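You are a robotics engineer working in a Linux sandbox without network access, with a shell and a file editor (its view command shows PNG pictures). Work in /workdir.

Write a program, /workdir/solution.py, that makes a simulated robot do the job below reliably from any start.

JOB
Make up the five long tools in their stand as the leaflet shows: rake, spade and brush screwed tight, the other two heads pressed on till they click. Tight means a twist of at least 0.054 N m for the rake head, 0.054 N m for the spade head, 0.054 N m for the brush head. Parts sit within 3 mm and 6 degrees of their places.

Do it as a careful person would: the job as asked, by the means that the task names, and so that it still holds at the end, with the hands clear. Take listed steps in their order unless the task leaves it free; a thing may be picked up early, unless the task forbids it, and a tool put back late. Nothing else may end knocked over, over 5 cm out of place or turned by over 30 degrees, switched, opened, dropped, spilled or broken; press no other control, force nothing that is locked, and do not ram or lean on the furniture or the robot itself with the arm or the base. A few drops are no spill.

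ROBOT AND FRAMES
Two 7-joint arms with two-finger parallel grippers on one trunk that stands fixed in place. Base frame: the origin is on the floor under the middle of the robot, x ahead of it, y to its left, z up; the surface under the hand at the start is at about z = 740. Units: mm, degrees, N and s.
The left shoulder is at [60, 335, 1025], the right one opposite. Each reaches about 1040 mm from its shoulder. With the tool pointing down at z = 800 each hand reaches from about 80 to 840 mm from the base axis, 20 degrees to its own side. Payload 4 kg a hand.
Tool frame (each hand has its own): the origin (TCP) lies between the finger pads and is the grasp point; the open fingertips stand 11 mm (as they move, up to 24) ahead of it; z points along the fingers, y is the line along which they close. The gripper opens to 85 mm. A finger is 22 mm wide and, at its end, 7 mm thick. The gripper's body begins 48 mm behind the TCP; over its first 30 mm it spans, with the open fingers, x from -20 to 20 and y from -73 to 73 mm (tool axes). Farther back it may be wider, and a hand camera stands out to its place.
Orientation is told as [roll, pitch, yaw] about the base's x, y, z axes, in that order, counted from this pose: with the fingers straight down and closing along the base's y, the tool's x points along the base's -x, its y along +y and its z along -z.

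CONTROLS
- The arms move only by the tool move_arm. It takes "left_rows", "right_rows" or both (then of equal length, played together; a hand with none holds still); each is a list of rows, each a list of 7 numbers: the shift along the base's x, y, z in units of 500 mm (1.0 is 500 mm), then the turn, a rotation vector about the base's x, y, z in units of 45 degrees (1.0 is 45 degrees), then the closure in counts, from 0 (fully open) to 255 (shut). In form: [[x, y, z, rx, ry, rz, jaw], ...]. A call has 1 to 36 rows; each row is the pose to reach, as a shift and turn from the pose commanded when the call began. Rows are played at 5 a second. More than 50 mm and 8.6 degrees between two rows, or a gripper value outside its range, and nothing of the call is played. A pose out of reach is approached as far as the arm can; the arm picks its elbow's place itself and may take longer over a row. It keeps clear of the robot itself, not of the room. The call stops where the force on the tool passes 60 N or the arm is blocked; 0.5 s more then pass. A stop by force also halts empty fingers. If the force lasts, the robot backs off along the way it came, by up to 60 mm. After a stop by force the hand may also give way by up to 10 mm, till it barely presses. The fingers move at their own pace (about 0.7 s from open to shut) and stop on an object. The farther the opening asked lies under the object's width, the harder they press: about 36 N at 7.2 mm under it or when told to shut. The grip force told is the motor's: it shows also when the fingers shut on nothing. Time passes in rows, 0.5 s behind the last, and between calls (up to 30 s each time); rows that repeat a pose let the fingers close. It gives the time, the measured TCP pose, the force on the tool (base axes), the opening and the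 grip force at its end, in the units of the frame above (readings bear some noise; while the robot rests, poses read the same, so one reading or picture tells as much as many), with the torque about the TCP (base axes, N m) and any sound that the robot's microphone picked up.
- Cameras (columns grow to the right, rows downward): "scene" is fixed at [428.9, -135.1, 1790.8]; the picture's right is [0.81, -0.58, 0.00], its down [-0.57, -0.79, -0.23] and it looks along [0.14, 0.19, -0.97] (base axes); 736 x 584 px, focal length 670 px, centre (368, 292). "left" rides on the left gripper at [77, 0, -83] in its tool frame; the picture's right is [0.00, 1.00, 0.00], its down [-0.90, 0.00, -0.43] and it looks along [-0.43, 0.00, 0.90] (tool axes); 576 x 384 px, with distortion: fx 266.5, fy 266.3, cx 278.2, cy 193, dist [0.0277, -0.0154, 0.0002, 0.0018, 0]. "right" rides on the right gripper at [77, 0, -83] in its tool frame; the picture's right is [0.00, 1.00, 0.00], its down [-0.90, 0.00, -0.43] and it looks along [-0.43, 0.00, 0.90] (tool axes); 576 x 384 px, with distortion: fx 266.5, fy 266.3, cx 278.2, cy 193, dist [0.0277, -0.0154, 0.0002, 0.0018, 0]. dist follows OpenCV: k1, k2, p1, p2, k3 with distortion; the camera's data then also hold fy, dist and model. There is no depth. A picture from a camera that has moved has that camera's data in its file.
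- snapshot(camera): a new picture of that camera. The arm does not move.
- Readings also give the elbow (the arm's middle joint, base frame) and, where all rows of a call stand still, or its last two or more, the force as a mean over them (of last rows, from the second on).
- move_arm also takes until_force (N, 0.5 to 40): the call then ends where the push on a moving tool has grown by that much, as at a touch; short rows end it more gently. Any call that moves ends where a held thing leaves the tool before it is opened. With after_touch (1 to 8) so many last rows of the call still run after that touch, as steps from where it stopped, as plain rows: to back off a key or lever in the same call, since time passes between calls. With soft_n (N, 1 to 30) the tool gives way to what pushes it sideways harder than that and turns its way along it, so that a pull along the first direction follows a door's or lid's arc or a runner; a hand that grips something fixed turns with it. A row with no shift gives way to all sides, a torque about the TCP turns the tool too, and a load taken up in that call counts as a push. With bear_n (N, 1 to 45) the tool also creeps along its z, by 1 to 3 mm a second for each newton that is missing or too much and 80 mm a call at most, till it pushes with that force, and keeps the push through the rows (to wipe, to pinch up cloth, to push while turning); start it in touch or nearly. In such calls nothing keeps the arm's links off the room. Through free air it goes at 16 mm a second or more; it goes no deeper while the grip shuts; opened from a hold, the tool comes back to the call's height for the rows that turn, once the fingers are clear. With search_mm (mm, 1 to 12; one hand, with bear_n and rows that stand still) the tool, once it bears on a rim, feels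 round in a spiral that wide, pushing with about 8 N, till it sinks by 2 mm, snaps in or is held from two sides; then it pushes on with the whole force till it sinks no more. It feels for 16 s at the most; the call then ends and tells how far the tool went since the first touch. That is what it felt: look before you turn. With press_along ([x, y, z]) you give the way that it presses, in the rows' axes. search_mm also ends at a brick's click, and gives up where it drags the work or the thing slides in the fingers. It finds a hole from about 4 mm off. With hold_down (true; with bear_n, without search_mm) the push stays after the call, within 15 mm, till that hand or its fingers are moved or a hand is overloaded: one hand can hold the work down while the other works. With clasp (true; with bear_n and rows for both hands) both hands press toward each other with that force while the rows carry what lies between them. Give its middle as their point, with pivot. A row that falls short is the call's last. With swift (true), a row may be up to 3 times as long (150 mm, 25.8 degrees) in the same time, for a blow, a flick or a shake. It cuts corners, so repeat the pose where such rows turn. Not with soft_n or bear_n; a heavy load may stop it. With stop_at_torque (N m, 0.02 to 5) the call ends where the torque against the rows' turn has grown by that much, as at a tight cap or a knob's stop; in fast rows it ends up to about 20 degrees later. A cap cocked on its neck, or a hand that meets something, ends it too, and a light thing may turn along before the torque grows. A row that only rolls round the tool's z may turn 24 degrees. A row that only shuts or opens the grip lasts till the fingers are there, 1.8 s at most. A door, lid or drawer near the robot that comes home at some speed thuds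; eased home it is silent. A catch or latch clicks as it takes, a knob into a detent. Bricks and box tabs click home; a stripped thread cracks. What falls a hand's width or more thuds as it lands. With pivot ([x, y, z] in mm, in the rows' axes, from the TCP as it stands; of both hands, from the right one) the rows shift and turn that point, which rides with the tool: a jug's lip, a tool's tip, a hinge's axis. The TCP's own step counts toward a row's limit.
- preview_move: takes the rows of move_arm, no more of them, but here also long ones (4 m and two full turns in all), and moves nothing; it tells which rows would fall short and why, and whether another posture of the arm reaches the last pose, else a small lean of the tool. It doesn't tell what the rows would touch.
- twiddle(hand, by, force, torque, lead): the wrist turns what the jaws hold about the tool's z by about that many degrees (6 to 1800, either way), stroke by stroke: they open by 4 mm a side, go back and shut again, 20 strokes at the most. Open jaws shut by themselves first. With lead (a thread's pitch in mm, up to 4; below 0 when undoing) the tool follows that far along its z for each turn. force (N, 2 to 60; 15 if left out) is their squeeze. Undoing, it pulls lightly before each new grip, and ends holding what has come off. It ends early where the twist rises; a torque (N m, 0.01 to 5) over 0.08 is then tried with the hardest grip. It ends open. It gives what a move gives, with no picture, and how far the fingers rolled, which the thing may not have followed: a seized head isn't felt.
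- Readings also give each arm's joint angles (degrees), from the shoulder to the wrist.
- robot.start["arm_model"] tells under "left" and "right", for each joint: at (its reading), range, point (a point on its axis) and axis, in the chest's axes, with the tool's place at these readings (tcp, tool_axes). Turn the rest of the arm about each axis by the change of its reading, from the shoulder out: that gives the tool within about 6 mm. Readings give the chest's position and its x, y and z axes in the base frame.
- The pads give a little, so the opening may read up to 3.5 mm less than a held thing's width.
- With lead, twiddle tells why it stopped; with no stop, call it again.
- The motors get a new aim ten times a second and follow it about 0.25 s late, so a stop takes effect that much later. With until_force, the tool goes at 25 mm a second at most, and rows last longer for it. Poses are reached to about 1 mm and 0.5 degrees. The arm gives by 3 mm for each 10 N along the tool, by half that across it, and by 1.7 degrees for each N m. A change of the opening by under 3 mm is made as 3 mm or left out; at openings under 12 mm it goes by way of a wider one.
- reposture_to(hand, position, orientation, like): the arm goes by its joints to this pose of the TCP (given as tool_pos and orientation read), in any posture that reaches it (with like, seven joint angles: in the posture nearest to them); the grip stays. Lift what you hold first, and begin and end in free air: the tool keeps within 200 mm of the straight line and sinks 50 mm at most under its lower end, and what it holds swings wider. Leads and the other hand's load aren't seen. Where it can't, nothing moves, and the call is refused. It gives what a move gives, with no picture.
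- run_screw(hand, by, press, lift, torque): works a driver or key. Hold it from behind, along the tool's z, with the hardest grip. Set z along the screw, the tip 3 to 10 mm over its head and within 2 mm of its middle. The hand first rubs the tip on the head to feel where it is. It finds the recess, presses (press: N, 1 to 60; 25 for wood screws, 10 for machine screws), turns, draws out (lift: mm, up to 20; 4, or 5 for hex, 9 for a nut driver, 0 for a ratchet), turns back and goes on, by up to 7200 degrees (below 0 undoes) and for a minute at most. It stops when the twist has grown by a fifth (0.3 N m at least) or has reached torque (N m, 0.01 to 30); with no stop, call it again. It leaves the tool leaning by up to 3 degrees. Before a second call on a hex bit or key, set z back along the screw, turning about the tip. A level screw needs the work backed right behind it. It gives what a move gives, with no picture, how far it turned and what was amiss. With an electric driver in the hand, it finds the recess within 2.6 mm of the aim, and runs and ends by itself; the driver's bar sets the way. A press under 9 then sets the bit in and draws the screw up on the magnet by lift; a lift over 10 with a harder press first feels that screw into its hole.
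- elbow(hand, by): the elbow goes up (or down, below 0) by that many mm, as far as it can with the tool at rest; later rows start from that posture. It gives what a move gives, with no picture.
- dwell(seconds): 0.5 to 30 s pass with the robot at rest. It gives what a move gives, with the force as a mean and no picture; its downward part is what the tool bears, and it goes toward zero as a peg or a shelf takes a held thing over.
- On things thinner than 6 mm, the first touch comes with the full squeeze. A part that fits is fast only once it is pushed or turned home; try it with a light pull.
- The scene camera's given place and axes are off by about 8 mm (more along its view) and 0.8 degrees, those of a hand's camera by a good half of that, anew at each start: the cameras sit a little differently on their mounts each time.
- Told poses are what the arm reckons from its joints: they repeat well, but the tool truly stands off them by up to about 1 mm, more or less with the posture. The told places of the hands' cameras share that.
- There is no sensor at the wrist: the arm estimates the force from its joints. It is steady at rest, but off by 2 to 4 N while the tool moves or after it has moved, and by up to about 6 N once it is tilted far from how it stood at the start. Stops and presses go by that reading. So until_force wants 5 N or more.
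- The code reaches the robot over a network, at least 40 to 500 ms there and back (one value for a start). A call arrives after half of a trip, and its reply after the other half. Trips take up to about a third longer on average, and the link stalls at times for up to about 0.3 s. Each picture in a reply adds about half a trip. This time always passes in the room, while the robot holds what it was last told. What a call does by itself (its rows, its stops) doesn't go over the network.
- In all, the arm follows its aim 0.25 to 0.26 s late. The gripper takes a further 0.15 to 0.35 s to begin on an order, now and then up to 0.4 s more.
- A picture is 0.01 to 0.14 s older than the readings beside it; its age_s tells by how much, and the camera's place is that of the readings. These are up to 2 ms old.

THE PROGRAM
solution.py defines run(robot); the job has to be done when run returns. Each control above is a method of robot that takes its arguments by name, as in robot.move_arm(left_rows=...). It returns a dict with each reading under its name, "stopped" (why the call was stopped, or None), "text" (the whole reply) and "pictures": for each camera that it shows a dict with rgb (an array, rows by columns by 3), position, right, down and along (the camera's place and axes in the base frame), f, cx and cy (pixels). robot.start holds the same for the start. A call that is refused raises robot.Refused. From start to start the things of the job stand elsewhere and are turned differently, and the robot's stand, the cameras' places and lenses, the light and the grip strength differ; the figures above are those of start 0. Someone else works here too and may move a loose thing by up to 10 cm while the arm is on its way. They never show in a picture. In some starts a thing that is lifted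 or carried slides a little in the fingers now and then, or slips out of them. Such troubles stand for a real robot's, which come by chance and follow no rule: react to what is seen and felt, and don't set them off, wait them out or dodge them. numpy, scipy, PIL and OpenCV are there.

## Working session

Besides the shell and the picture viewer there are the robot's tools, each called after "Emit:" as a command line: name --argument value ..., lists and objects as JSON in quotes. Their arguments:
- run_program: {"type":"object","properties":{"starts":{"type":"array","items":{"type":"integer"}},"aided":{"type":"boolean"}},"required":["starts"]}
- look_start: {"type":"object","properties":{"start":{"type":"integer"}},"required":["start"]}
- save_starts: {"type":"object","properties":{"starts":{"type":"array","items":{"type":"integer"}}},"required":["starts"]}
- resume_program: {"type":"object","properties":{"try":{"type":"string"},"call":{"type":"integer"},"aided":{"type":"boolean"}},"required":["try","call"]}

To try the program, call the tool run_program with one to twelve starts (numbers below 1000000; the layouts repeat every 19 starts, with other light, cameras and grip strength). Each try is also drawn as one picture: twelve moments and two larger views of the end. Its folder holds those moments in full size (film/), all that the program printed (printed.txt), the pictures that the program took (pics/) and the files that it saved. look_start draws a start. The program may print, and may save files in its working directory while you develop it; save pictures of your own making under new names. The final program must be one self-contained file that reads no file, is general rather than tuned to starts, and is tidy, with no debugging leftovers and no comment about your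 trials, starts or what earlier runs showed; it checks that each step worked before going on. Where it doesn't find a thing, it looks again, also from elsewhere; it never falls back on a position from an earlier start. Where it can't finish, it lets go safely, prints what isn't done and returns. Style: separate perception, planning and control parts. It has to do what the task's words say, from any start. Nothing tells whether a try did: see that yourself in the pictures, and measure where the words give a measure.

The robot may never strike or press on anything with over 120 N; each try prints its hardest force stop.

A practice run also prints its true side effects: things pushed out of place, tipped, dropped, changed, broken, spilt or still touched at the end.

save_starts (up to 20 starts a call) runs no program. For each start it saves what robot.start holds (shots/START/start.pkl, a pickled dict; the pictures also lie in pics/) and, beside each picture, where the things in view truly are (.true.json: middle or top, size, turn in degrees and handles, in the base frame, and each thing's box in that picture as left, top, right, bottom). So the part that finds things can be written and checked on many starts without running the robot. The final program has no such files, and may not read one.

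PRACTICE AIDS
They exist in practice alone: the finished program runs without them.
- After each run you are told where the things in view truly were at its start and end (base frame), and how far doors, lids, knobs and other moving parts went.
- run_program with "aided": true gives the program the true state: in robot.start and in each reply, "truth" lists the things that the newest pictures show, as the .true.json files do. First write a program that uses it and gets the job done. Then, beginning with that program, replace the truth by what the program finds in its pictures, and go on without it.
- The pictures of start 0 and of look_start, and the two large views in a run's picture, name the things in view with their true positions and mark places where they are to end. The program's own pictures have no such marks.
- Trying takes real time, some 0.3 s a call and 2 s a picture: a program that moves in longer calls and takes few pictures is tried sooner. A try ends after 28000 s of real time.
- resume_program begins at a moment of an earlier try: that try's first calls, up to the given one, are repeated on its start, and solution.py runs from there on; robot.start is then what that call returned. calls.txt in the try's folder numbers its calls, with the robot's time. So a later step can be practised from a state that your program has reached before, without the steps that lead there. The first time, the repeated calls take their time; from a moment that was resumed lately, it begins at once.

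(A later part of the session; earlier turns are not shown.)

```bash
cd /workdir/src; cat p1_space.py kin.py p2_motion.py c1_hand.py
```

```text
# ======================================================================================================
# Planning: the robot's shape, the room it has, and its postures
# ======================================================================================================

FINGER_HALF_WIDTH, FINGER_THICKNESS = 11.0, 7.0
CAMERA_PLACE = np.array([77.0, 0.0, -83.0])


def fingertip(opening):
    """How far the fingertips stand ahead of the TCP: they swing back as they open."""
    return np.sqrt(57.15 ** 2 - (opening / 2 - 5.0) ** 2) - 32.5


def finger_links(opening):
    """The (y, z) of the two joints of a finger's outer link."""
    return (opening / 2 + 18 + 0.06 * opening, fingertip(opening) - 48), (55 + 0.11 * opening, -65 - 0.35 * opening)


def beads(a, b, radius, count):
    """Spheres (x, y, z, radius) in a row."""
    return np.c_[np.linspace(a, b, count), np.full(count, radius)]


@lru_cache(maxsize=None)
def hand_shape(opening):
    """The hand as spheres in the tool's frame."""
    h, tip = opening / 2, fingertip(opening)
    knee, heel = finger_links(opening)
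    finger = [beads([x, h + y, tip - back], [x, h + y, tip - 37], 1.5, 7)
              for x in (-9.5, -3.0, 3.0, 9.5) for y, back in ((1.5, 1.5), (5.5, 1.5), (8.5, 7.0))]
    for x in (-1, 1):
        finger += [beads([7 * x, *knee], [7 * x, *heel], 7.5, 7), beads([6 * x, *heel], [6 * x, 30, -92], 9, 4),
                   beads([13 * x, h + 7, tip - 44], [13 * x, 13, -80], 7.5, 7)]
    finger = np.concatenate(finger)
    body = [beads([0, -12, -68], [0, 12, -68], 21, 2), beads([0, -22, -92], [0, 22, -92], 26, 2),
            beads([0, 0, -122], [0, 0, -180], 42, 4), beads([0, 0, -205], [0, 0, -310], 50, 4),
            beads([83, 0, -101], [83, 0, -101], 22, 1), beads([48, 0, -121], [64, 0, -114], 10, 2),
            beads([57, -28, -158], [57, 28, -158], 23, 4), beads([-38, 0, -102], [-38, 0, -102], 26, 1)]
    return np.concatenate([finger, finger * [1, -1, 1, 1], *body])


def part_shape(part):
    """A part as spheres."""
    kind = part.kind
    if kind.role == "handle":
        return np.r_[beads(part.at(6), part.at(74), 11, 7), beads(part.at(85), part.at(157), 4.5, 10)]
    if kind.role == "ferrule":
        return beads(part.middle, part.middle, 10, 1)
    return np.r_[beads(part.at(6), part.at(12), 8, 2), beads(part.at(26), part.at(kind.length - 9), kind.bulk[0], 3)]


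def placed(spheres, p, R):
    """Spheres of the tool's frame at one tool pose or at an array of them."""
    centres = spheres[:, :3] @ np.swapaxes(R, -1, -2) + p[..., None, :]
    return np.concatenate([centres, np.broadcast_to(spheres[:, 3:], centres.shape[:-1] + (1,))], -1)


def arm_shape(joints):
    """Upper arm and forearm as spheres, from the joints' points."""
    shoulder, elbow, wrist = (joints[..., i, None, :] for i in (1, 3, 5))
    share = np.linspace(0.25, 1.0, 6)[:, None]
    centres = np.concatenate([shoulder + share * (elbow - shoulder), elbow + share * (wrist - elbow)], -2)
    return np.concatenate([centres, np.full(centres.shape[:-1] + (1,), 62.0)], -1)


def block(pose, low, high, rounding=0.0):
    """An obstacle: the box between two corners of a frame, grown all round by `rounding`."""
    low, high = np.array(low, float), np.array(high, float)
    return pose.world((low + high) / 2), pose.R, (high - low) / 2, rounding


def part_blocks(part):
    kind, (w, t) = part.kind, part.kind.bulk
    if kind.role == "handle":
        return [block(part.pose, [-t, -w, 0], [t, w, GRIP_LENGTH]),
                block(part.pose, [0, 0, GRIP_LENGTH], [0, 0, kind.length - SHAFT_RADIUS], SHAFT_RADIUS)]
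    if kind.role == "ferrule":
        return [block(part.pose, [-3, -3, 4], [3, 3, kind.length - 4], 5.0)]
    return [block(part.pose, [-3, -3, 3], [3, 3, 16], 4.0),
            block(part.pose, [3 - t, 3 - w, 19], [t - 3, w - 3, kind.length - 2], 3.0)]


def stand_block(stand):
    return block(stand.pose, [*-STAND_HALF, -STAND_HEIGHT], [*STAND_HALF, 0.0])


def room_blocks(world):
    floor = Pose(np.zeros(3), np.eye(3))
    foot, lean, half = world.leaflet
    sheet = Pose(np.array([*foot, TABLE]), turn(Z, lean) @ turn(Y, 90.0 - LEAFLET_SLOPE))
    return [block(floor, [world.front - 20, -2000, 0], [2000, 2000, TABLE - 8]),
            block(floor, [-1000, world.wall, 0], [2000, 2000, 3000], 10.0),
            block(floor, [world.front, -2000, 0], [2000, world.border - 150, TABLE + 170]),
            block(floor, [-200, -430, 0], [160, 430, 900], 10.0),
            block(sheet, [0, -half, -50], [150, half, LEAFLET_LENGTH], 6.0)]


def obstacles(world):
    blocks = room_blocks(world) + [b for part in world.loose for b in part_blocks(part)]
    if world.stand is not None:
        blocks += [stand_block(world.stand)] + [b for part in world.in_stand() for b in part_blocks(part)]
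    return blocks


def arm_blocks(chain, q):
    """An arm at rest, as an obstacle for the other one."""
    p, R, joints, _ = chain.forward(q)
    hand = np.r_[beads([0, 0, -20], [0, 0, -20], 75, 1), beads([25, 0, -100], [0, 0, -260], 85, 3)]
    return [(ball[:3], np.eye(3), np.zeros(3), ball[3]) for ball in np.r_[placed(hand, p, R), arm_shape(joints)[2:]]]


class Space:
    """Tells how much room there is between spheres and a set of obstacles."""

    def __init__(self, blocks):
        centres, R, self.half, self.rounding = (np.array(column, np.float32) for column in zip(*blocks))
        self.axes = R.transpose(1, 2, 0).reshape(3, -1)
        self.offsets = np.einsum("mi,mij->jm", centres, R)

    def room(self, spheres):
        spheres = spheres.astype(np.float32)
        local = (spheres[..., :3] @ self.axes).reshape(spheres.shape[:-1] + self.offsets.shape) - self.offsets
        out = np.abs(local) - self.half.T
        distance = np.sqrt(np.square(np.maximum(out, 0)).sum(-2)) + np.minimum(out.max(-2), 0) - self.rounding
        return (distance.min(-1) - spheres[..., 3]).min(-1)


def spin(axis, rad):
    """Rotation matrices about one axis, for an array of angles."""
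    k = np.array([[0, -axis[2], axis[1]], [axis[2], 0, -axis[0]], [-axis[1], axis[0], 0]])
    rad = np.asarray(rad)[..., None, None]
    return np.eye(3) + np.sin(rad) * k + (1 - np.cos(rad)) * (k @ k)


class Chain:
    """Kinematics of one arm, which points straight up when all joints are at zero."""

    def __init__(self, model, chest):
        self.low, self.high = np.array(model["range"], float).T
        self.points, self.axes = np.array(model["point"]) + chest, unit(model["axis"])
        self.tcp, self.tool = np.array(model["tcp"]) + chest, np.array(model["tool_axes"]).T
        self.tcp, self.tool, self.points, self.axes = self.forward(-np.array(model["at"], float))
        self.signs = np.sign(self.axes.sum(axis=1))
        self.shoulder = self.points[1]
        self.upper, self.fore, self.hand = np.diff([*self.points[1::2, 2], self.tcp[2]])

    def forward(self, q):
        """Tool place, tool axes, joint points and joint axes, for one posture or an array of them."""
        q = np.radians(q)
        R, t = np.broadcast_to(np.eye(3), q.shape[:-1] + (3, 3)), np.zeros(q.shape[:-1] + (3,))
        points, axes = [], []
        for i in range(7):
            points.append(R @ self.points[i] + t)
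            axes.append(R @ self.axes[i])
            R = R @ spin(self.axes[i], q[..., i])
            t = points[-1] - R @ self.points[i]
        return R @ self.tcp + t, R @ self.tool, np.stack(points, -2), np.stack(axes, -2)

    def stretch(self, pose):
        """How much farther the wrist could still get from the shoulder."""
        return self.upper + self.fore - np.linalg.norm(pose.p - self.hand * pose.R[:, 2] - self.shoulder)

    def slack(self, q):
        return np.minimum(q - self.low, self.high - q).min(axis=-1)

    def postures(self, pose, swivels=np.radians(np.arange(-100, 101, 10))):
        """Rough postures for a pose: the elbow at each swivel, the wrist bent either way."""
        wrist = pose.p - self.hand * pose.R[:, 2]
        d = np.linalg.norm(wrist - self.shoulder)
        along = (self.upper ** 2 - self.fore ** 2 + d * d) / (2 * d)
        if abs(along) >= self.upper:
            return np.empty((0, 7))
        n = (wrist - self.shoulder) / d
        up = unit(Z - n * n[2])
        ring = np.outer(np.cos(swivels), up) + np.outer(np.sin(swivels), np.cross(n, up))
        upper = n * along + ring * np.sqrt(self.upper ** 2 - along ** 2)
        R, angles = np.eye(3), []
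        for link in (upper, n * d - upper):
            v = unit(np.einsum("...ji,...j->...i", R, link))
            angles += [np.arctan2(v[:, 1], v[:, 0]), np.arccos(v[:, 2])]
            R = R @ spin(Z, angles[-2]) @ spin(Y, angles[-1])
        M = R.transpose(0, 2, 1) @ pose.R @ self.tool.T
        q = [np.stack(angles + [np.arctan2(s * M[:, 1, 2], s * M[:, 0, 2]), s * np.arccos(M[:, 2, 2].clip(-1, 1)),
                                np.arctan2(s * M[:, 2, 1], -s * M[:, 2, 0])], 1) for s in (1, -1)]
        return np.degrees(np.concatenate(q)) * self.signs

    def settle(self, q, pose, rounds=12):
        """The postures nearest to q that reach the pose, and whether each got there."""
        q = np.array(q, float)
        for _ in range(rounds):
            p, R, points, axes = self.forward(q)
            twist = Rotation.from_matrix(pose.R @ np.swapaxes(R, -1, -2)).as_rotvec()
            error = np.concatenate([pose.p - p, 300 * twist], -1)
            if np.abs(error).max() < 0.05:
                break
            J = np.concatenate([np.cross(axes, p[..., None, :] - points), 300 * axes], -1)
            weights = np.linalg.solve(np.swapaxes(J, -1, -2) @ J + 25 * np.eye(6), error[..., None])
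            q = q + np.degrees((J @ weights)[..., 0]).clip(-20, 20)
        return q, np.abs(error).max(axis=-1) < 1.0


class Reach:
    """Postures and routes for one arm, with one shape of hand and load, among one set of obstacles."""

    def __init__(self, chain, blocks, opening, load=None):
        self.chain, self.space = chain, Space(blocks)
        self.shape = hand_shape(round(opening))
        if load is not None:
            self.shape = np.r_[self.shape, part_shape(load)]

    def hand_room(self, poses):
        p, R = np.array([pose.p for pose in poses]), np.array([pose.R for pose in poses])
        return float(self.space.room(placed(self.shape, p, R)).min())

    def room(self, q):
        p, R, joints, _ = self.chain.forward(q)
        return self.space.room(np.concatenate([placed(self.shape, p, R), arm_shape(joints)], -2))

    def postures(self, poses, near=None):
        """(cost, posture) for the first pose from which the arm can go on through the others, the best first."""
        chain = self.chain
        if min(chain.stretch(pose) for pose in poses) < 10.0:
            return []
        q = chain.postures(poses[0])
        q = q[chain.slack(q) > 5.0]
        cost, good, first = 0.3 * np.abs(q[:, 2]), np.ones(len(q), bool), None
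        for pose in poses if len(q) else ():
            q, there = chain.settle(q, pose)
            first = q if first is None else first
            slack, room = chain.slack(q), self.space.room(arm_shape(chain.forward(q)[2]))
            good &= there & (slack > 5.0) & (room > 5.0)
            strain = np.maximum(25 - slack, 0) + np.maximum(25 - np.abs(q[:, 5]), 0) + np.maximum(40 - room, 0) / 2
            cost = cost + 2 * strain / len(poses)
        if near is not None and len(q):
            cost = cost + 0.1 * np.abs(first - near).sum(axis=1)
        return [(cost[i], first[i]) for i in np.argsort(cost) if good[i]]

    def route(self, start, goal):
        """Postures that lead from one posture to another in short legs and touch nothing, or None."""
        if np.abs(goal - start).max() < 1.5:
            return []
        need = min(10.0, self.room(start) - 1.0, self.room(goal) - 1.0)
        exits, entries = self._detours(start, need), self._detours(goal, need)
        ways = sorted(((a + b + np.linalg.norm(pa - pb), i, j) for i, (a, pa, _) in enumerate(exits)
                       for j, (b, pb, _) in enumerate(entries)))
        for _, i, j in ways:
            a, b = exits[i][2], entries[j][2]
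            middle = self._legs(a[-1] if a else start, b[-1] if b else goal, need)
            if middle is not None:
                return a + middle + (b[-2::-1] + [goal] if b else [])
        return None

    def _detours(self, q, need):
        """(length, end, legs) of the clear ways from a posture up and back into more open air."""
        p, R = self.chain.forward(q)[:2]
        high = max(TABLE + 260 - p[2], 30.0)
        ways = [(0.0, p, [])]
        for shift in ([0, 0, 60], [-70, 0, 20], [0, 0, high], [-70, 0, high], [-140, 0, 60], [0, 0, high + 70]):
            pose = Pose(p + shift, R)
            end, there = self.chain.settle(q, pose) if self.chain.stretch(pose) > 5.0 else (q, False)
            legs = self._legs(q, end, need) if there else None
            if legs is not None:
                ways.append((np.linalg.norm(shift), pose.p, legs))
        return ways

    def _legs(self, start, goal, need):
        """Blends the joints but keeps the TCP on the straight line."""
        chain = self.chain
        p0, p1 = chain.forward(start)[0], chain.forward(goal)[0]
        count = max(1, int(np.ceil(max(np.abs(goal - start).max() / 50, np.linalg.norm(p1 - p0) / 300))))
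        legs, last = [], start
        for share in np.arange(1, count + 1) / count:
            q = start + share * (goal - start)
            if share < 1.0:
                pose = Pose(p0 + share * (p1 - p0), chain.forward(q)[1])
                bent, there = chain.settle(q, pose)
                q = bent if there and chain.slack(bent) > 3.0 and np.abs(bent - q).max() < 30.0 else q
            steps = np.linspace(last, q, 4 + int(np.abs(q - last).sum() / 4))
            heights = chain.forward(steps)[0][:, 2]
            if chain.slack(q) < 3.0 or heights.min() < min(heights[[0, -1]]) - 35 or self.room(steps).min() < need:
                return None
            legs.append(q)
            last = q
        return legs


# ======================================================================================================
# Control: one arm
# ======================================================================================================

class Mishap(Exception):
    """A step did not work out; it may be worth another go."""


class NoWay(Mishap):
    """An arm found no way, and has not moved into anything."""


class GivenUp(Exception):
    """There were too many mishaps."""


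def jaw_for(opening):
    return float(np.interp(opening, [0.0, 18.5, 38.5, 85.0], [255.0, 200.0, 140.0, 0.0]))


class Hand:
    """One arm: its orders and its latest readings."""

    def __init__(self, robot, side):
        self.robot, self.side = robot, side
        self.chain = Chain(robot.start["arm_model"][side], np.array(robot.start["chest position"]))
        self.jaw, self.opening, self.load, self.grasp, self.fix = 0.0, 85.0, None, None, np.zeros(9)
        self.clicks = 0
        self._read(robot.start)
        self.aim = self.pose

    def _read(self, reply):
        side = self.side
        self.pose = Pose(reply[f"{side}_tool_pos"] + self.fix[6:], from_rpy(reply[f"{side}_orientation"]))
        self.q = np.array(reply[f"{side}_joint angles"], float)
        self.width = reply[f"{side}_gripper_width"]
        self.force, self.torque = (np.array(reply[f"{side}_{name}"], float) for name in ("wrist_force", "torque"))
        self.clicks += any(sound in str(reply.get("heard")) for sound in ("snap", "click"))
        return reply

    def correct(self, fix):
        """Takes on a correction of the camera and of the arm's told place; see Picture."""
        self.pose, self.aim, self.fix = *(pose.shifted(fix[6:] - self.fix[6:]) for pose in (self.pose, self.aim)), fix

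    def _play(self, rows, goal, **options):
        reply = self._read(self.robot.move_arm(**{f"{self.side}_rows": rows}, **options))
        strayed = np.linalg.norm(self.pose.p - goal.p) > 3.0
        self.aim = self.pose if reply["stopped"] or strayed else goal
        return reply

    def line(self, goal, step=25.0, turn_step=8.0, **options):
        """Moves straight to a pose; tells whether the call was stopped on the way."""
        shift, twist = self.aim.way_to(goal)
        count = int(np.clip(np.ceil(max(np.linalg.norm(shift) / step, np.linalg.norm(twist) / turn_step)), 1, 36))
        rows = [[*(shift * k / count / 500), *(twist * k / count / 45), self.jaw] for k in range(1, count + 1)]
        return bool(self._play(rows, goal, **options)["stopped"])

    def go(self, goal, **options):
        """Moves straight to a pose that has to be reached."""
        for _ in range(2):
            if self.line(goal, **options):
                break
            if self.aim is goal:
                return
        raise Mishap(f"the {self.side} hand did not get where it should")

    def follow(self, *legs):
        """Goes through legs in one call. Each is an opening, which is set first, and the poses that come after."""
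        rows, pose = [], self.aim
        for opening, poses in legs:
            self.opening, jaw, self.jaw = opening, self.jaw, jaw_for(opening)
            for pose in [pose] * (jaw != self.jaw) + poses + poses[-1:]:
                shift, twist = self.aim.way_to(pose)
                rows.append([*(shift / 500), *(twist / 45), self.jaw])
        if self._play(rows, pose)["stopped"] or np.linalg.norm(self.pose.p - pose.p) > 5.0:
            raise Mishap(f"the {self.side} hand did not get where it should")

    def trim(self, goal):
        """Takes out what is left of the way to a pose, by the readings."""
        for _ in range(3):
            shift, twist = self.pose.way_to(goal)
            if np.linalg.norm(shift) < 0.7 and np.linalg.norm(twist) < 0.7:
                return
            self.go(Pose(self.aim.p + shift, goal.R @ self.pose.R.T @ self.aim.R))

    def sink(self, depth, force, step=3.0):
        """Goes down till it meets that force; tells whether it did."""
        return self.line(self.aim.shifted(-depth * Z), step=step, until_force=force)

    def open(self, opening):
        self.opening, self.load = opening, None
        self._set_jaw(jaw_for(opening))

    def shut(self):
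        self._set_jaw(jaw_for(0.0))
        self.opening = self.width

    def _set_jaw(self, jaw):
        if jaw != self.jaw:
            self.jaw = jaw
            self._play([[0.0] * 6 + [jaw]], self.aim)

    def holds(self, kind):
        return -3.6 < self.width - kind.width < 2.5

    def twist_about(self, axis):
        """The torque that the hand reads about an upright axis through a point, in N m."""
        self._read(self.robot.dwell(seconds=0.5))
        return self.torque[2] + np.cross(self.pose.p - axis, self.force)[2] / 1000

    def swing(self, q):
        """Goes by the joints to a posture; tells whether the robot agreed to."""
        self.aim = Pose(*self.chain.forward(q)[:2])
        try:
            reply = self.robot.reposture_to(hand=self.side, position=(self.aim.p - self.fix[6:]).tolist(),
                                            orientation=to_rpy(self.aim.R).tolist(), like=q.tolist())
        except self.robot.Refused:
            self.aim = self.pose
            return False
        if self._read(reply)["stopped"] or np.linalg.norm(self.pose.p - self.aim.p) > 5.0:
            self.aim = self.pose
            raise Mishap(f"the {self.side} arm was stopped on its way")
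        return True

    def picture(self):
        self._read(self.robot.dwell(seconds=0.5))
        data = self.robot.snapshot(camera=self.side)["pictures"][self.side]
        return Picture(data, self.pose.shifted(-self.fix[6:]), self.width, self.fix)
```

```bash
cd /workdir/src; cat s4_parts.py a_geom.py
```

```text
# ======================================================================================================
# Perception: parts on the table, in the hand and in the stand
# ======================================================================================================

FAINT, FAIR, CLEAR = 0.3, 0.4, 0.5  # qualities of a fit: under the first it is none, over the last it is beyond doubt


def motion(about, shifts, turns):
    """A batch of rigid motions, as a function of points; the turns are rotation vectors in degrees."""
    R = Rotation.from_rotvec(turns, degrees=True).as_matrix()
    return lambda points: (points - about) @ R.transpose(0, 2, 1) + (about + shifts)[:, None]


def fit_part(views, part, about, freedoms, spans, bodies=None, caution=0.0):
    """Moves a part till its outline suits the views, which are (picture, the mat's tone) pairs. Each of the
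    freedoms is a shift and a turn about a point, worth about 1 mm. With caution, it moves no farther than the
    views give cause for. Gives (quality from 0 to 1, part)."""
    freedoms, bodies = np.array(freedoms, float), bodies or bodies_at(part)
    size = min(picture.pixel_size(part.middle) for picture, _ in views)
    spacing = max(2.0 * size, np.ptp(np.concatenate([corners for _, corners in bodies]), axis=0).max() / 50)
    outlines = [Outline.of(bodies, picture.eye.p, spacing) for picture, _ in views]

    def moves(offsets):
        return motion(about, *np.hsplit(offsets @ freedoms, 2))

    def quality(offsets):
        good, weight = map(np.hstack, zip(*(o.match(*view, moves(offsets)) for o, view in zip(outlines, views))))
        return (good * weight).sum(axis=1) / np.maximum(weight.sum(axis=1), 0.5 * outlines[0].weights.sum())

    best = search(lambda offsets: quality(offsets) - caution * np.linalg.norm(offsets, axis=1),
                  spans, [np.clip(2.0 * size, 1.0, 1.5)] * len(spans), 0.2)
    score, nudges = float(quality(best[None])[0]), np.eye(len(spans) + 1, len(spans), -1)
    for _ in range(6):
        gaps, weight = map(np.hstack, zip(*(o.gaps(view[0], moves(best + nudges)) for o, view in zip(outlines, views))))
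        slopes, weight = gaps[1:] - gaps[0], weight / (1 + np.square(gaps[0] / 0.6)) / (weight.sum() + 1e-6)
        stiffness = (slopes * weight) @ slopes.T + (caution / 5 + 1e-3) * np.eye(len(spans))
        best = best - np.linalg.solve(stiffness, (slopes * weight) @ gaps[0] + caution / 5 * best).clip(-1.5, 1.5)
    shift, twist = np.split(best @ freedoms, 2)
    pose = part.pose.turned(Rotation.from_rotvec(twist, degrees=True).as_matrix(), about).shifted(shift)
    return score, Part(part.kind, pose)


def slide(direction):
    return [*direction, 0.0, 0.0, 0.0]


def swivel(axis, radius):
    return [0.0, 0.0, 0.0, *np.degrees(axis / radius)]


def table_views(pictures, world, raised=False):
    """The pictures less what the tools hide and, unless a raised part is sought, the stand; each with the mat's tone."""
    hiding = tool_corners(world) + ([] if raised else [stand_corners(world.stand)])
    return [(picture.behind(hiding, 3.0), picture.grey(world.stand)) for picture in pictures]


def best_views(views, part, count):
    def merit(view):
        seen = view[0].sample(np.concatenate(corners_of([part]))[None])[1].mean()
        return seen ** 3 / np.linalg.norm(view[0].eye.p - part.middle) ** 2

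    views = sorted(views, key=merit, reverse=True)[:count]
    return [view for view in views if merit(view) >= (0.1 if part.raised else 0.35) * merit(views[0])]


def fit_loose(views, part, span):
    """Fits a loose part, which keeps its height and slope."""
    views, along = best_views(views, part, 3 if part.raised else 2), heading(bearing(part.axis))
    if part.kind is FERRULE and part.steep:
        return fit_part(views, part, part.middle, [slide(X), slide(Y)], [span, span])
    freedoms = [slide(along), slide(np.cross(Z, along)), swivel(Z, part.kind.length / 2)]
    quality, part = fit_part(views, part, part.middle, freedoms, [span + part.kind.length / 40, span, 3.0])
    return quality * (0.8 if part.kind is FERRULE else 1.0), part   # its plain outline suits too much else


def fit_fallen(views, part):
    """Fits a part that may rest in any way."""
    (x, y, z), kind = part.pose.R.T, part.kind
    freedoms = [slide(z), slide(y), slide(x), swivel(x, kind.length / 2), swivel(y, kind.length / 2), swivel(z, kind.bulk[0])]
    for _ in range(2):
        quality, part = fit_part(best_views(views, part, 3), part, part.middle, freedoms, [1.0, 1.0, 1.0, 1.0, 1.0, 0.0],
                                 caution=0.002)
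    return quality, part


def usual_shapes(kind):
    """The ways in which a part rests on the bare table, each over the origin and pointing along x."""
    return [Part.lying(kind, np.zeros(2), 0.0)] + [Part.standing(kind, TABLE * Z)] * (kind is FERRULE)


def fallen_shapes(kind):
    """The other ways in which it may have come to rest: on the stand, leaning on something, or on its head."""
    shapes = [Part(kind, shape.pose.shifted(STAND_HEIGHT * Z)) for shape in usual_shapes(kind)]
    if kind.role == "handle":
        shapes += [Part(kind, Pose((TABLE + 7.5) * Z, turn(Y, 90.0 - slope))) for slope in (12.0, 25.0, 38.0)]
    elif kind in (BRUSH, TAMPER, WIPER):
        shapes += [Part(kind, Pose((TABLE + kind.length) * Z, turn(Y, 180.0)))]
    return shapes


def candidates(views, world, shapes, count):
    """Likely places for each of some shapes, whose gripped ends lie at about one height."""
    materials = sorted({material for shape in shapes for material, _ in bodies_of(shape.kind)})
    greys, level = dict(views), np.mean([corners_of([shape])[0][:, 2].mean() for shape in shapes])

    def maps_of(picture, tones):
        edges = [edginess(shifted(tones, i, j) - shifted(tones, -i, -j)) for i, j in ((1, 0), (1, 1), (0, 1), (-1, 1))]
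        colours = [likeness(tones - greys[picture], MATERIALS[material]) for material in materials]
        return edges + colours + [np.full(edges[0].shape, value, np.float32) for value in picture.eye.p]

    maps, known = blend(list(greys), level, maps_of)
    foot, lean, half = world.leaflet
    places = grid(XS, YS, level)
    sheet = Pose(np.array([*foot, 0.0]), turn(Z, lean)).local(places)
    allowed = known & ((sheet[..., 0] < -4.0) | (np.abs(sheet[..., 1]) > half)) & (places[..., 0] > world.front - 15.0) \
        & (places[..., 1] < world.wall - 5.0) & (places[..., 1] > world.border - 130.0)
    if level > world.stand.top[2] + 3.0:
        allowed &= world.stand.is_under(places, 25.0)
    busy = cv2.blur(maps[:4].mean(axis=0), (13, 13)) * allowed
    for shape in shapes:
        material, corners = bodies_at(shape)[0]
        anchor = np.array([*corners.mean(axis=0)[:2], level])
        rank = cv2.blur(maps[4 + materials.index(material)], (5, 5)) * busy
        cells = np.argpartition(-rank.ravel(), 3000)[:3000]
        cells = cells[rank.ravel()[cells] > 0.0]
        spots = places.reshape(-1, 3)[cells]
        rays = spots - maps[-3:].reshape(3, -1).T[cells]
        slants = (rays[:, None, :2] / rays[:, None, 2:]).astype(np.float32)
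        outline = Outline.of(bodies_at(shape), [0.0, 0.0, 1e4], max(3.0, shape.kind.length / 25))
        layers = [4 + [MATERIALS[m] for m in materials].index(tuple(map(tuple, r))) for r in outline.ranges]
        directions = np.arange(0.0, 360.0, 4.0 if shape.kind.role == "handle" else 12.0)
        directions = directions[:1] if shape.steep and shape.kind is not WIPER else directions

        def looked_up(layer, points, direction):
            points = ((points - anchor) @ turn(Z, direction).T / CELL).astype(np.float32)
            i, j = np.moveaxis(np.rint(points[:, :2] - (slants * points[:, 2:] if shape.raised else 0.0)).astype(int), -1, 0)
            return maps.take(cells[:, None] + (np.array(layer) * len(XS) + i) * len(YS) + j, mode="clip")

        scores = []
        for direction in directions:
            bins = np.round([(bearing(n) + direction) / 45.0 for n in outline.outward]).astype(int) % 4
            colours = looked_up(layers, outline.inner, direction)
            scores.append((looked_up(bins, outline.points, direction) * (0.3 + 0.7 * colours)).mean(axis=1))
        best = np.max(scores, axis=0)
        for _ in range(count(shape.kind) if len(cells) else 0):
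            k = np.argmax(best)
            spin_by = turn(Z, directions[np.argmax(scores, axis=0)[k]])
            yield Part(shape.kind, shape.pose.turned(spin_by, anchor).shifted(spots[k] - anchor))
            best[np.linalg.norm(spots - spots[k], axis=1) < 14.0] = -1.0


def share_out(fits, wanted):
    """One of the (quality, part) fits for each wanted kind, as far as they go, and no two on the same spot."""
    sites = []      # each holds the fits that are rivals for one spot, the best first
    for quality, part in sorted(fits, key=lambda fit: fit[0], reverse=True):
        if quality > FAINT:
            site = next((site for site in sites if gap_between(part, site[0][1]) < 9.0), None)
            sites.append([(quality, part)]) if site is None else site.append((quality, part))
    table = [[next((fit for fit in site if fit[1].kind is kind), (0.0, None)) for site in sites] for kind in wanted]
    merits = np.reshape([[fit[0] ** 2 for fit in row] for row in table], (len(wanted), len(sites)))
    chosen = linear_sum_assignment(merits, maximize=True)
    return [table[i][j] for i, j in zip(*chosen) if table[i][j][1] is not None]


def find_parts(pictures, world, wanted, fallen):
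    """(quality, part) for those of the wanted kinds, one entry for each part, that show. With `fallen`, those
    that are not clearly seen on the bare table are also sought where and how a fall may have left them."""
    if not wanted or not pictures:
        return []
    views, kinds = table_views(pictures, world), list(dict.fromkeys(wanted))
    shapes = [shape for kind in kinds for shape in usual_shapes(kind)]
    parts = candidates(views, world, shapes, lambda kind: {"handle": 2, "ferrule": 14, "head": 5}[kind.role])
    fits = [fit for fit in (fit_loose(views, part, 3.0) for part in parts) if fit[1].middle[0] > world.front - 8.0]
    sure = [part for quality, part in share_out(fits, wanted) if quality > CLEAR]
    for kind in kinds if fallen else ():
        if sum(part.kind is kind for part in sure) < wanted.count(kind):
            fits += find_fallen([picture.behind(corners_of(sure), 1.0) for picture in pictures], world, kind)
    return share_out(fits, wanted)


def find_fallen(pictures, world, kind):
    """(quality, part) for the likeliest places of a raised part."""
    views = table_views(pictures, world, raised=True)
    fits = [fit_loose(views, part, 3.0) for shape in fallen_shapes(kind) for view in views
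            for part in candidates([view], world, [shape], lambda kind: 3 if kind is FERRULE else 2)]
    fits = [fit_fallen(views, part) for _, part in sorted(fits, key=lambda fit: fit[0], reverse=True)[:6]]
    return [(0.9 * quality, part) for quality, part in fits]    # with so much freedom, a fit proves less


def gap_between(a, b):
    """The least distance between the axes of two parts."""
    first, second = (np.linspace(part.at(4.0), part.at(part.kind.length - 4.0), 25) for part in (a, b))
    return np.linalg.norm(first[:, None] - second, axis=-1).min()


def refit_loose(picture, world, part):
    """(quality, part) for a loose part, from close by."""
    return fit_loose(table_views([picture], world, part.raised), part, 7.0)


def refit_held(picture, held):
    """(quality, part in the tool's frame) for a held part, which may have slid or swung between the pads.
    In the hand's shade its colours tell nothing, and only a handle is long enough to show how far off it is."""
    part, (x, y, z), views = held.carried_to(picture.tool), picture.tool.R.T, [(picture, None)]
    upward = np.cross(y, unit(part.middle - picture.eye.p))
    quality, seen = fit_part(views, part, part.middle, [slide(y), slide(upward)], [3.0, 9.0], caution=0.005)
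    if part.kind.role == "handle":
        part = Part(part.kind, part.pose.shifted((seen.middle - part.middle) @ y * y))
        bodies = bodies_at(part) + [(COLOURS[part.kind.slot], part.pose.world(box(8.0, 8.0, GRIP_LENGTH, GRIP_LENGTH)))]
        freedoms = [slide(x), slide(z), swivel(y, 70.0), slide(y)]
        quality, seen = fit_part(views, part, part.at(70.0), freedoms, [10.0, 5.0, 6.0, 0.0], bodies, caution=0.01)
    return quality, seen.held_by(picture.tool)


def refit_seated(picture, world, kind, slot):
    """(quality, how far above its home) for a part in the stand; a blade may face any way."""
    home = world.stand.seated(kind, slot)
    views, freedoms = [(picture, picture.grey(world.stand))], [slide(Z), slide(home.pose.R[:, 1])]
    fits = [fit_part(views, Part.standing(kind, home.pose.p, world.stand.inward + facing), home.pose.p, freedoms,
                     [9.0, 2.0], caution=0.005) for facing in (range(0, 180, 20) if kind in (RAKE, SPADE) else [0])]
    quality, part = max(fits, key=lambda fit: fit[0])
    return quality, part.pose.p[2] - home.pose.p[2]
"""Makes up the five long tools in their stand: handles, ferrules, screw-on heads, press-on heads.

The file has four parts: geometry and the parts' sizes, perception, planning, and control.
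Lengths are in mm, angles in degrees, forces in N, all in the robot's base frame unless said otherwise.
"""
import warnings
from contextlib import suppress
from copy import copy
from dataclasses import dataclass, field, replace
from functools import lru_cache, partial
from itertools import chain, islice

import cv2
import numpy as np
from scipy import ndimage
from scipy.optimize import least_squares, linear_sum_assignment
from scipy.spatial.transform import Rotation

# ======================================================================================================
# Geometry
# ======================================================================================================

X, Y, Z = np.eye(3)
FINGERS_DOWN = np.diag([-1.0, 1.0, -1.0])


def unit(v):
    v = np.asarray(v, float)
    return v / np.linalg.norm(v, axis=-1, keepdims=True)


def heading(deg):
    return np.array([np.cos(np.radians(deg)), np.sin(np.radians(deg)), 0.0])


def bearing(v):
    return float(np.degrees(np.arctan2(v[1], v[0])))


def wrap(deg):
    return (deg + 180.0) % 360.0 - 180.0


def turn(axis, deg):
    return Rotation.from_rotvec(np.radians(deg) * unit(axis)).as_matrix()


def from_rpy(rpy):
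    return Rotation.from_euler("xyz", rpy, degrees=True).as_matrix() @ FINGERS_DOWN


def to_rpy(R):
    with warnings.catch_warnings(action="ignore"):  # a level tool has many equally good sets of angles
        return Rotation.from_matrix(R @ FINGERS_DOWN).as_euler("xyz", degrees=True)


def tool_axes(camera_side, lean=0.0, roll=0.0):
    """Fingers down with the camera towards the bearing `camera_side`; `lean` swings the fingers that way too."""
    return from_rpy([0.0, lean, camera_side + 180.0]) @ turn(X, roll)


@dataclass(frozen=True, eq=False)
class Pose:
    p: np.ndarray
    R: np.ndarray

    def shifted(self, d):
        return Pose(self.p + d, self.R)

    def turned(self, R, about=None):
        about = self.p if about is None else about
        return Pose(about + R @ (self.p - about), R @ self.R)

    def world(self, local):
        return self.p + np.asarray(local, float) @ self.R.T

    def local(self, world):
        return (np.asarray(world, float) - self.p) @ self.R

    def way_to(self, other):
        """The shift and the rotation vector (degrees) that lead to the other pose."""
        return other.p - self.p, Rotation.from_matrix(other.R @ self.R.T).as_rotvec(degrees=True)
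```

```bash
cd /workdir/src; cat s1_picture.py; sed -n '/^def find_stand/,/^def find_limits/p' s2_stand.py
```

```text
# ======================================================================================================
# Perception: pictures, and the outlines of things in them
# ======================================================================================================

class Picture:
    """A picture of a hand's camera. The nine numbers of `fix` correct the camera's told place on the hand (mm),
    its told axes (degrees), and the told place of the hand itself (mm)."""

    def __init__(self, data, tool, opening, fix):
        self.tone = np.log(np.asarray(data["rgb"], np.float32) + 16.0)  # a colour cast only shifts these values
        self.told_tool, self.opening = tool, opening
        self.focal = np.array([data["f"], data.get("fy", data["f"])])
        self.centre, self.lens = np.array([data["cx"], data["cy"]]), np.array(data.get("dist", np.zeros(5)), float)
        axes = Rotation.from_matrix(np.array([data["right"], data["down"], data["along"]]).T).as_matrix()
        self.told = Pose(np.array(data["position"], float), axes)
        self.correct(fix)

    def correct(self, fix):
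        """Sets the camera's place, and marks what the fingers hide from there."""
        self.eye, self.tool = self.corrected(fix).shifted(fix[6:]), self.told_tool.shifted(fix[6:])
        self.clear = np.ones(self.tone.shape[:2], np.float32)
        margin = 0.5 if self.opening < 40.0 else 2.5 if np.any(fix) else 7.0
        self.clear = self.behind([self.tool.world(corners) for corners in finger_bodies(self.opening)], margin).clear

    def corrected(self, fix):
        return Pose(self.told.world(fix[:3]), self.told.R @ Rotation.from_rotvec(fix[3:6], degrees=True).as_matrix())

    def behind(self, bodies, margin=2.0):
        """The same picture, less what some convex bodies (arrays of corners) hide."""
        rest = copy(self)
        rest.clear = self.clear.copy()
        for corners in bodies:
            corners = np.linspace(corners, corners[:, None], 5).reshape(-1, 3) if len(corners) < 20 else corners
            local = self.eye.local(corners)
            corners = corners[local[:, 2] > np.abs(local[:, :2]).max(axis=1) / 1.5]
            if len(corners) > 2:
                hull = cv2.convexHull(self.project(corners).round().astype(np.int32))
                cv2.fillConvexPoly(rest.clear, hull, 0)
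                cv2.polylines(rest.clear, [hull], True, 0, 1 + round(2 * margin / self.pixel_size(corners.mean(axis=0))))
        return rest

    def project(self, points, eye=None):
        local = (eye or self.eye).local(points)
        x, y = np.moveaxis((local[..., :2] / np.maximum(local[..., 2:], 1.0)).clip(-1.5, 1.5), -1, 0)
        k1, k2, p1, p2, k3 = self.lens
        r2 = x * x + y * y
        gain = 1 + r2 * (k1 + r2 * (k2 + r2 * k3))
        bent = [x * gain + 2 * p1 * x * y + p2 * (r2 + 2 * x * x), y * gain + p1 * (r2 + 2 * y * y) + 2 * p2 * x * y]
        return np.stack(bent, -1) * self.focal + self.centre

    def pixel_size(self, point):
        return max(self.eye.local(point)[2], 30.0) / self.focal[0]

    def read(self, pixels):
        """The tones at a table of pixels, and whether each is in plain view."""
        pixels = np.asarray(pixels, np.float32)
        return (cv2.remap(self.tone, pixels, None, cv2.INTER_LINEAR, borderMode=cv2.BORDER_REPLICATE),
                cv2.remap(self.clear, pixels, None, cv2.INTER_LINEAR) > 0.99)

    def sample(self, points):
        return self.read(self.project(points))

    def grey(self, stand):
        """The tone of the mat round the stand."""
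        points = grid(np.arange(-220.0, 130.0, 8.0), np.arange(-270.0, 400.0, 8.0), TABLE) + stand.top * [1, 1, 0]
        tones, seen = self.behind([stand_corners(stand)]).sample(points)
        tones = tones[seen] if seen.sum() > 30 else self.tone[::8, ::8].reshape(-1, 3)
        warmth = tones[:, 0] - tones[:, 2]
        return np.median(tones[warmth <= np.percentile(warmth, 15) + 0.15], axis=0)


def grid(xs, ys, z):
    return np.stack(np.broadcast_arrays(xs[:, None], ys[None, :], z), -1)


def shifted(image, di, dj):
    """An image whose element [i, j] is the given one's [i + di, j + dj]."""
    return np.roll(image, (-round(di), -round(dj)), (0, 1))


def box(x, y, low, high):
    return np.array([[i * x, j * y, z] for i in (-1, 1) for j in (-1, 1) for z in (low, high)], float)


def turned_body(*rings):
    """The corners of a round body, from its (length along, radius) pairs."""
    return np.array([r * heading(a) + s * Z for s, r in rings for a in range(0, 360, 15)])


def finger_bodies(opening):
    """The fingers and their links as convex bodies in the tool's frame."""
    h, tip = opening / 2, fingertip(opening)
    knee, heel = finger_links(opening)
    finger = [np.r_[box(11.0, 3.5, tip - 1.0, tip) + (h + 3.5) * Y, box(11.0, 6.5, tip - 38.0, tip - 9.0) + (h + 6.5) * Y],
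              np.r_[box(19.0, 8.0, tip - 52.0, tip - 37.0) + (h + 8.0) * Y, box(19.0, 8.0, -85.0, -75.0) + 13.0 * Y],
              np.r_[box(14.5, 7.5, -7.5, 9.0) + [0.0, *knee], box(14.5, 7.5, -7.5, 7.5) + [0.0, *heel]]]
    return [body * [1, side, 1] for body in finger for side in (-1, 1)]


def stand_corners(stand):
    return stand.pose.world(box(*STAND_HALF, -STAND_HEIGHT, 0.0))


@lru_cache(maxsize=None)
def bodies_of(kind):
    """A part as convex bodies: (material, corners in the part's frame)."""
    if kind.role == "handle":
        return [(COLOURS[kind.slot], box(8.0, 8.0, 0.0, GRIP_LENGTH)),
                ("wood", turned_body((GRIP_LENGTH, SHAFT_RADIUS), (SHAFT_END - 3.0, SHAFT_RADIUS), (SHAFT_END, 3.3))),
                ("brass", turned_body((SHAFT_END, STUD_RADIUS), (kind.length - 1.5, STUD_RADIUS), (kind.length, 1.2)))]
    if kind is FERRULE:
        return [("copper", turned_body((0.0, 8.0), (15.0, 8.0))),
                ("bore", turned_body((15.0, 5.3))), ("bore", turned_body((0.0, 5.3)))]
    blade = np.array([[x, side * y, s] for s, y in ((17, 6.5), (22.5, 12), (38.5, 11.4), (52, 0))
                      for side in (-1, 1) for x in (-1, 1)])
    sponge = np.concatenate([box(8.0, 10.5, 20.5, 42.5), box(4.5, 14.0, 20.5, 42.5), box(4.5, 10.5, 17.0, 46.0),
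                             box(6.6, 12.6, 18.4, 44.6), box(7.0, 13.0, 20.5, 42.5), box(7.0, 10.5, 18.0, 45.0)])
    bulk = {RAKE: [("steel", box(1.5, 14.0, 17.0, 27.0))]
            + [("tine", box(1.2, 1.2, 27.0, 44.0) + y * Y) for y in np.linspace(-12.8, 12.8, 5)],
            SPADE: [("steel", blade)],
            BRUSH: [("bristle", turned_body((17.0, 5.5), (40.0, 7.5)))],
            TAMPER: [("cork", turned_body((17.0, 10.6), (41.0, 13.5), (42.0, 12.5)))],
            WIPER: [("sponge", sponge)]}[kind]
    return [("brass", turned_body((0.0, SOCKET_RADIUS), (SOCKET_LENGTH, SOCKET_RADIUS), (17.0, 5.5)))] + bulk


def bodies_at(part):
    return [(material, part.pose.world(corners)) for material, corners in bodies_of(part.kind)]


def corners_of(parts):
    return [corners for part in parts for _, corners in bodies_at(part)]


def tool_corners(world):
    """What stands up out of the stand."""
    return [np.maximum(corners, [-np.inf, -np.inf, world.stand.top[2]]) for corners in corners_of(world.in_stand())]


# Next to the mat's grey: the range of lightness, of red less green, and of green less blue.
MATERIALS = {
    "red": ((-1.4, 0.5), (0.35, 1.3), (-0.15, 0.15)),
    "yellow": ((-0.9, 0.5), (-0.03, 0.3), (0.5, 1.5)),
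    "green": ((-1.4, 0.45), (-0.8, -0.2), (0.12, 0.75)),
    "blue": ((-1.3, 0.45), (-0.65, -0.13), (-0.8, -0.27)),
    "white": ((-0.3, 1.0), (-0.08, 0.05), (-0.2, 0.03)),
    "wood": ((-0.3, 0.6), (0.02, 0.2), (0.12, 0.42)),
    "brass": ((-1.3, 0.45), (0.08, 0.47), (0.3, 1.2)),
    "copper": ((-1.45, 0.3), (0.28, 0.9), (0.12, 0.75)),
    "bore": ((-2.0, -0.85), (0.15, 0.8), (-0.07, 0.35)),
    "steel": ((-0.3, 0.9), (-0.07, 0.05), (-0.2, 0.04)),
    "tine": ((-0.6, 0.8), (-0.07, 0.07), (-0.2, 0.05)),
    "bristle": ((-1.7, -0.65), (-0.03, 0.12), (-0.12, 0.08)),
    "cork": ((-0.45, 0.6), (-0.02, 0.26), (0.1, 0.48)),
    "sponge": ((-0.9, 0.35), (0.08, 0.6), (0.6, 1.3)),
}
SHADES = np.array([[1 / 3, 1, 0], [1 / 3, -1, 1], [1 / 3, 0, -1]], np.float32)


def likeness(tones, ranges):
    """How well tones, taken from the mat's, suit a material's ranges: 0 to 1."""
    ranges = np.asarray(ranges, np.float32)
    shades = tones @ SHADES
    out = np.maximum(np.maximum(ranges[..., 0] - shades, shades - ranges[..., 1]), 0) / np.float32([0.3, 0.12, 0.14])
    return np.exp(-np.square(out).sum(-1))


def edginess(step):
    """How clear an edge a step in tone makes: 0 to 1."""
    size = np.sqrt(np.square(step).mean(-1))
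    return size / (size + 0.2)


@dataclass(frozen=True, eq=False)
class Outline:
    """Points on the edges that an eye sees, their outward directions, points well inside, and the material there."""
    points: np.ndarray
    outward: np.ndarray
    inner: np.ndarray
    ranges: np.ndarray

    @staticmethod
    def of(bodies, eye, spacing):
        centre = np.mean([corners.mean(axis=0) for _, corners in bodies], axis=0)
        distance, view = np.linalg.norm(centre - eye), unit(centre - eye)
        plane = np.linalg.svd(view[None])[2][1:]

        def flat(points):
            return (points - eye) @ plane.T * (distance / ((points - eye) @ view))[:, None]

        nearer, columns = [], []
        for material, corners in sorted(bodies, key=lambda body: np.linalg.norm(body[1].mean(axis=0) - eye)):
            ring = corners[cv2.convexHull(flat(corners).astype(np.float32), returnPoints=False)[:, 0]]
            ring = np.r_[ring, ring[:1]]
            starts, sides = flat(ring)[:-1], np.diff(flat(ring), axis=0)
            lengths = np.linalg.norm(sides, axis=1) + 1e-9
            normals = sides[:, ::-1] * [1, -1] / lengths[:, None]
            ends = np.cumsum(lengths)
            along = np.arange(spacing / 2, ends[-1], spacing)
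            side = np.searchsorted(ends, along)
            points = ring[side + 1] + (ring[side] - ring[side + 1]) * ((ends[side] - along) / lengths[side])[:, None]
            shown = np.ones(len(points), bool)
            for other_starts, other_normals in nearer:
                shown &= ((flat(points)[:, None] - other_starts) * other_normals).sum(-1).max(axis=1) > 0.3
            nearer.append((starts, normals))
            outward = normals[side] @ plane
            depth = np.minimum(((flat(points) - flat(corners).mean(axis=0)) * normals[side]).sum(-1), 3.5)
            ranges = np.broadcast_to(MATERIALS[material], (len(points), 3, 2))
            columns.append([column[shown] for column in (points, outward, points - depth[:, None] * outward, ranges)])
        return Outline(*(np.concatenate(column) for column in zip(*columns)))

    @property
    def weights(self):
        """The few points at the ends of a long thing count more than the many along its sides."""
        return np.square(self.outward @ self.outward.T).mean(axis=1) ** -0.7

    def across(self, picture):
        return unit(picture.project(self.points + 0.1 * self.outward) - picture.project(self.points))

    def match(self, picture, grey, move):
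        """For each of a batch of motions: how well each point lies on an edge of its colour, and how much it counts."""
        pixels, across = picture.project(move(self.points)), self.across(picture)
        (inside, seen), (outside, also_seen) = picture.read(pixels - across), picture.read(pixels + across)
        colour = 1.0 if grey is None else likeness(picture.sample(move(self.inner))[0] - grey, self.ranges)
        return edginess(inside - outside) * (0.3 + 0.7 * colour), (seen & also_seen) * self.weights

    def gaps(self, picture, move):
        """For a batch of like motions: how many pixels each point lies from the edge next to it, and how sure that is."""
        pixels, across, steps = picture.project(move(self.points)), self.across(picture), np.linspace(-2.5, 2.5, 11)
        tones, seen = picture.read(pixels[0] + steps[:, None, None] * across)
        slopes = np.square(np.square(np.diff(np.exp(tones), axis=0)).sum(-1)) + 1e-6
        edge = (steps[1:] - 0.25) @ slopes / slopes.sum(axis=0)
        return ((pixels - pixels[0]) * across).sum(-1) - edge, seen.all(axis=0) * edginess(tones[2] - tones[-3]) ** 2


def search(score, spans, steps, finest):
    """The best offsets within some spans: a grid of the given steps first, then finer ones round the best."""
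    steps = np.array(steps, float)
    axes = [np.arange(-np.ceil(span / step), np.ceil(span / step) + 1) for span, step in zip(spans, steps)]
    offsets = np.stack(np.meshgrid(*axes, indexing="ij"), -1).reshape(-1, len(steps)) * steps
    around = np.stack(np.meshgrid(*[(0, -1, 1)] * len(steps), indexing="ij"), -1).reshape(-1, len(steps))
    best = offsets[np.argmax(score(offsets))]
    for _ in range(25):
        choice = np.argmax(score(best + around * steps / 2))
        best = best + around[choice] * steps / 2
        if choice == 0:
            steps = steps / 2
        if steps[0] <= finest:
            break
    return best
def find_stand(pictures):
    """Looks all over for the row of dots and holes."""
    def spots(_, tones):
        middle = cv2.blur(tones, (5, 5))
        steps = np.array([middle - shifted(cv2.blur(tones, (2, 2)), *(6.5 * heading(a)[:2])) for a in range(0, 360, 45)])
        return [np.sort(steps @ np.float32(step), axis=0)[1].clip(0.0, 0.3) for step in (*DOT_STEPS, HOLE_STEP)]

    maps = [cv2.GaussianBlur(cv2.dilate(image, np.ones((2, 2))), (0, 0), 1.0)
            for image in blend(pictures, TABLE + STAND_HEIGHT, spots)[0]]
    found = []
    for yaw in np.arange(-180.0, 180.0, 3.0):
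        score = sum(shifted(maps[min(i, 5)], *(turn(Z, yaw) @ place / CELL)[:2]) * (1.0 if i < 5 else 0.4)
                    for i, (place, _) in enumerate(MARKS))
        i, j = np.unravel_index(np.argmax(score), score.shape)
        found.append((score[i, j], XS[i], YS[j], yaw))
    score, x, y, yaw = max(found)
    return Stand(np.array([x, y, TABLE + STAND_HEIGHT]), yaw) if score > 0.45 else None


def stand_marks(picture, stand, span):
    """The dots and empty holes that show, as rows of their place on the stand and their pixel."""
    square = np.array([HOLE_SIDE / 2 * (heading(a) + share * heading(a + 90)) for a in range(0, 360, 90)
                       for share in np.linspace(-0.7, 0.7, 6)])
    shapes = [(DOT_RADIUS * turned_body((0, 1)), turned_body((0, 1))),
              (square, np.repeat([heading(a) for a in range(0, 360, 90)], 6, axis=0))]
    marks = []
    for i, (place, step) in enumerate(MARKS):
        rim, outward = shapes[i >= 5]
        pixels = picture.project(stand.pose.world(place + rim))
        across = unit(picture.project(stand.pose.world(place + rim + 0.1 * outward)) - pixels)

        def steps(offsets):
            (inside, seen), (outside, also_seen) = (picture.read(pixels + offsets[:, None] + side * across) for side in (-1, 1))
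            return (inside - outside) @ step * (seen & also_seen)

        size = picture.pixel_size(stand.pose.world(place))
        offset = search(lambda offsets: np.sqrt(steps(offsets).clip(0.0, None)).mean(axis=1), [span / size] * 2, [1.5] * 2, 0.1)
        if np.percentile(steps(offset[None]), 12) > 0.1:
            marks.append([*place, *(picture.project(stand.pose.world(place)) + offset)])
    return np.array(marks).reshape(-1, 5)


def adjust(pictures, stand, span, fix=None):
    """Fits the stand, and with `fix` also the camera's correction, to the marks. Gives (stand, fix, marks used)."""
    marks = [stand_marks(picture, stand, span) for picture in pictures]

    def errors(values):
        pose = Stand(stand.top + values[:3], stand.yaw + values[3]).pose
        eyes = [picture.eye if fix is None else picture.corrected(values[4:]) for picture in pictures]
        return [picture.project(pose.world(seen[:, :3]), eye) - seen[:, 3:] for picture, seen, eye in zip(pictures, marks, eyes)]

    def residuals(values):
        height = stand.top[2] + values[2] - TABLE - STAND_HEIGHT
        doubts = [*values[:2] / 100, 2.0 * values[3]] if fix is None else values[4:] / 30
        return np.r_[np.concatenate(errors(values)).ravel(), 0.35 * height, doubts]

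    values = least_squares(residuals, np.r_[np.zeros(4), [] if fix is None else fix], loss="cauchy", f_scale=0.7).x
    used = int((np.linalg.norm(np.concatenate(errors(values)), axis=1) < 1.2).sum())
    return Stand(stand.top + values[:3], stand.yaw + values[3]), values[4:], used


def calibrate(pictures, stand):
    """A camera's correction and the stand's place as its arm sees it; None if the views of the stand are too poor."""
    fix = np.zeros(6)
    for span in (12.0, 4.0):
        stand, fix, used = adjust(pictures, stand, span, fix)
        for picture in pictures:
            picture.correct(np.r_[fix, 0.0, 0.0, 0.0])
    return (fix, stand) if used >= 20 else None


def mean_stand(stands):
    x, y, _ = np.mean([stand.top for stand in stands], axis=0)
    return Stand(np.array([x, y, TABLE + STAND_HEIGHT]), bearing(sum(heading(stand.yaw) for stand in stands)))


def refit_stand(picture, world):
    """The stand's place if it still is about where it was, else None."""
    stand, _, used = adjust([picture.behind(tool_corners(world), 1.0)], world.stand, 9.0)
    return stand if used >= 2 else None


def find_limits(pictures, world):
```

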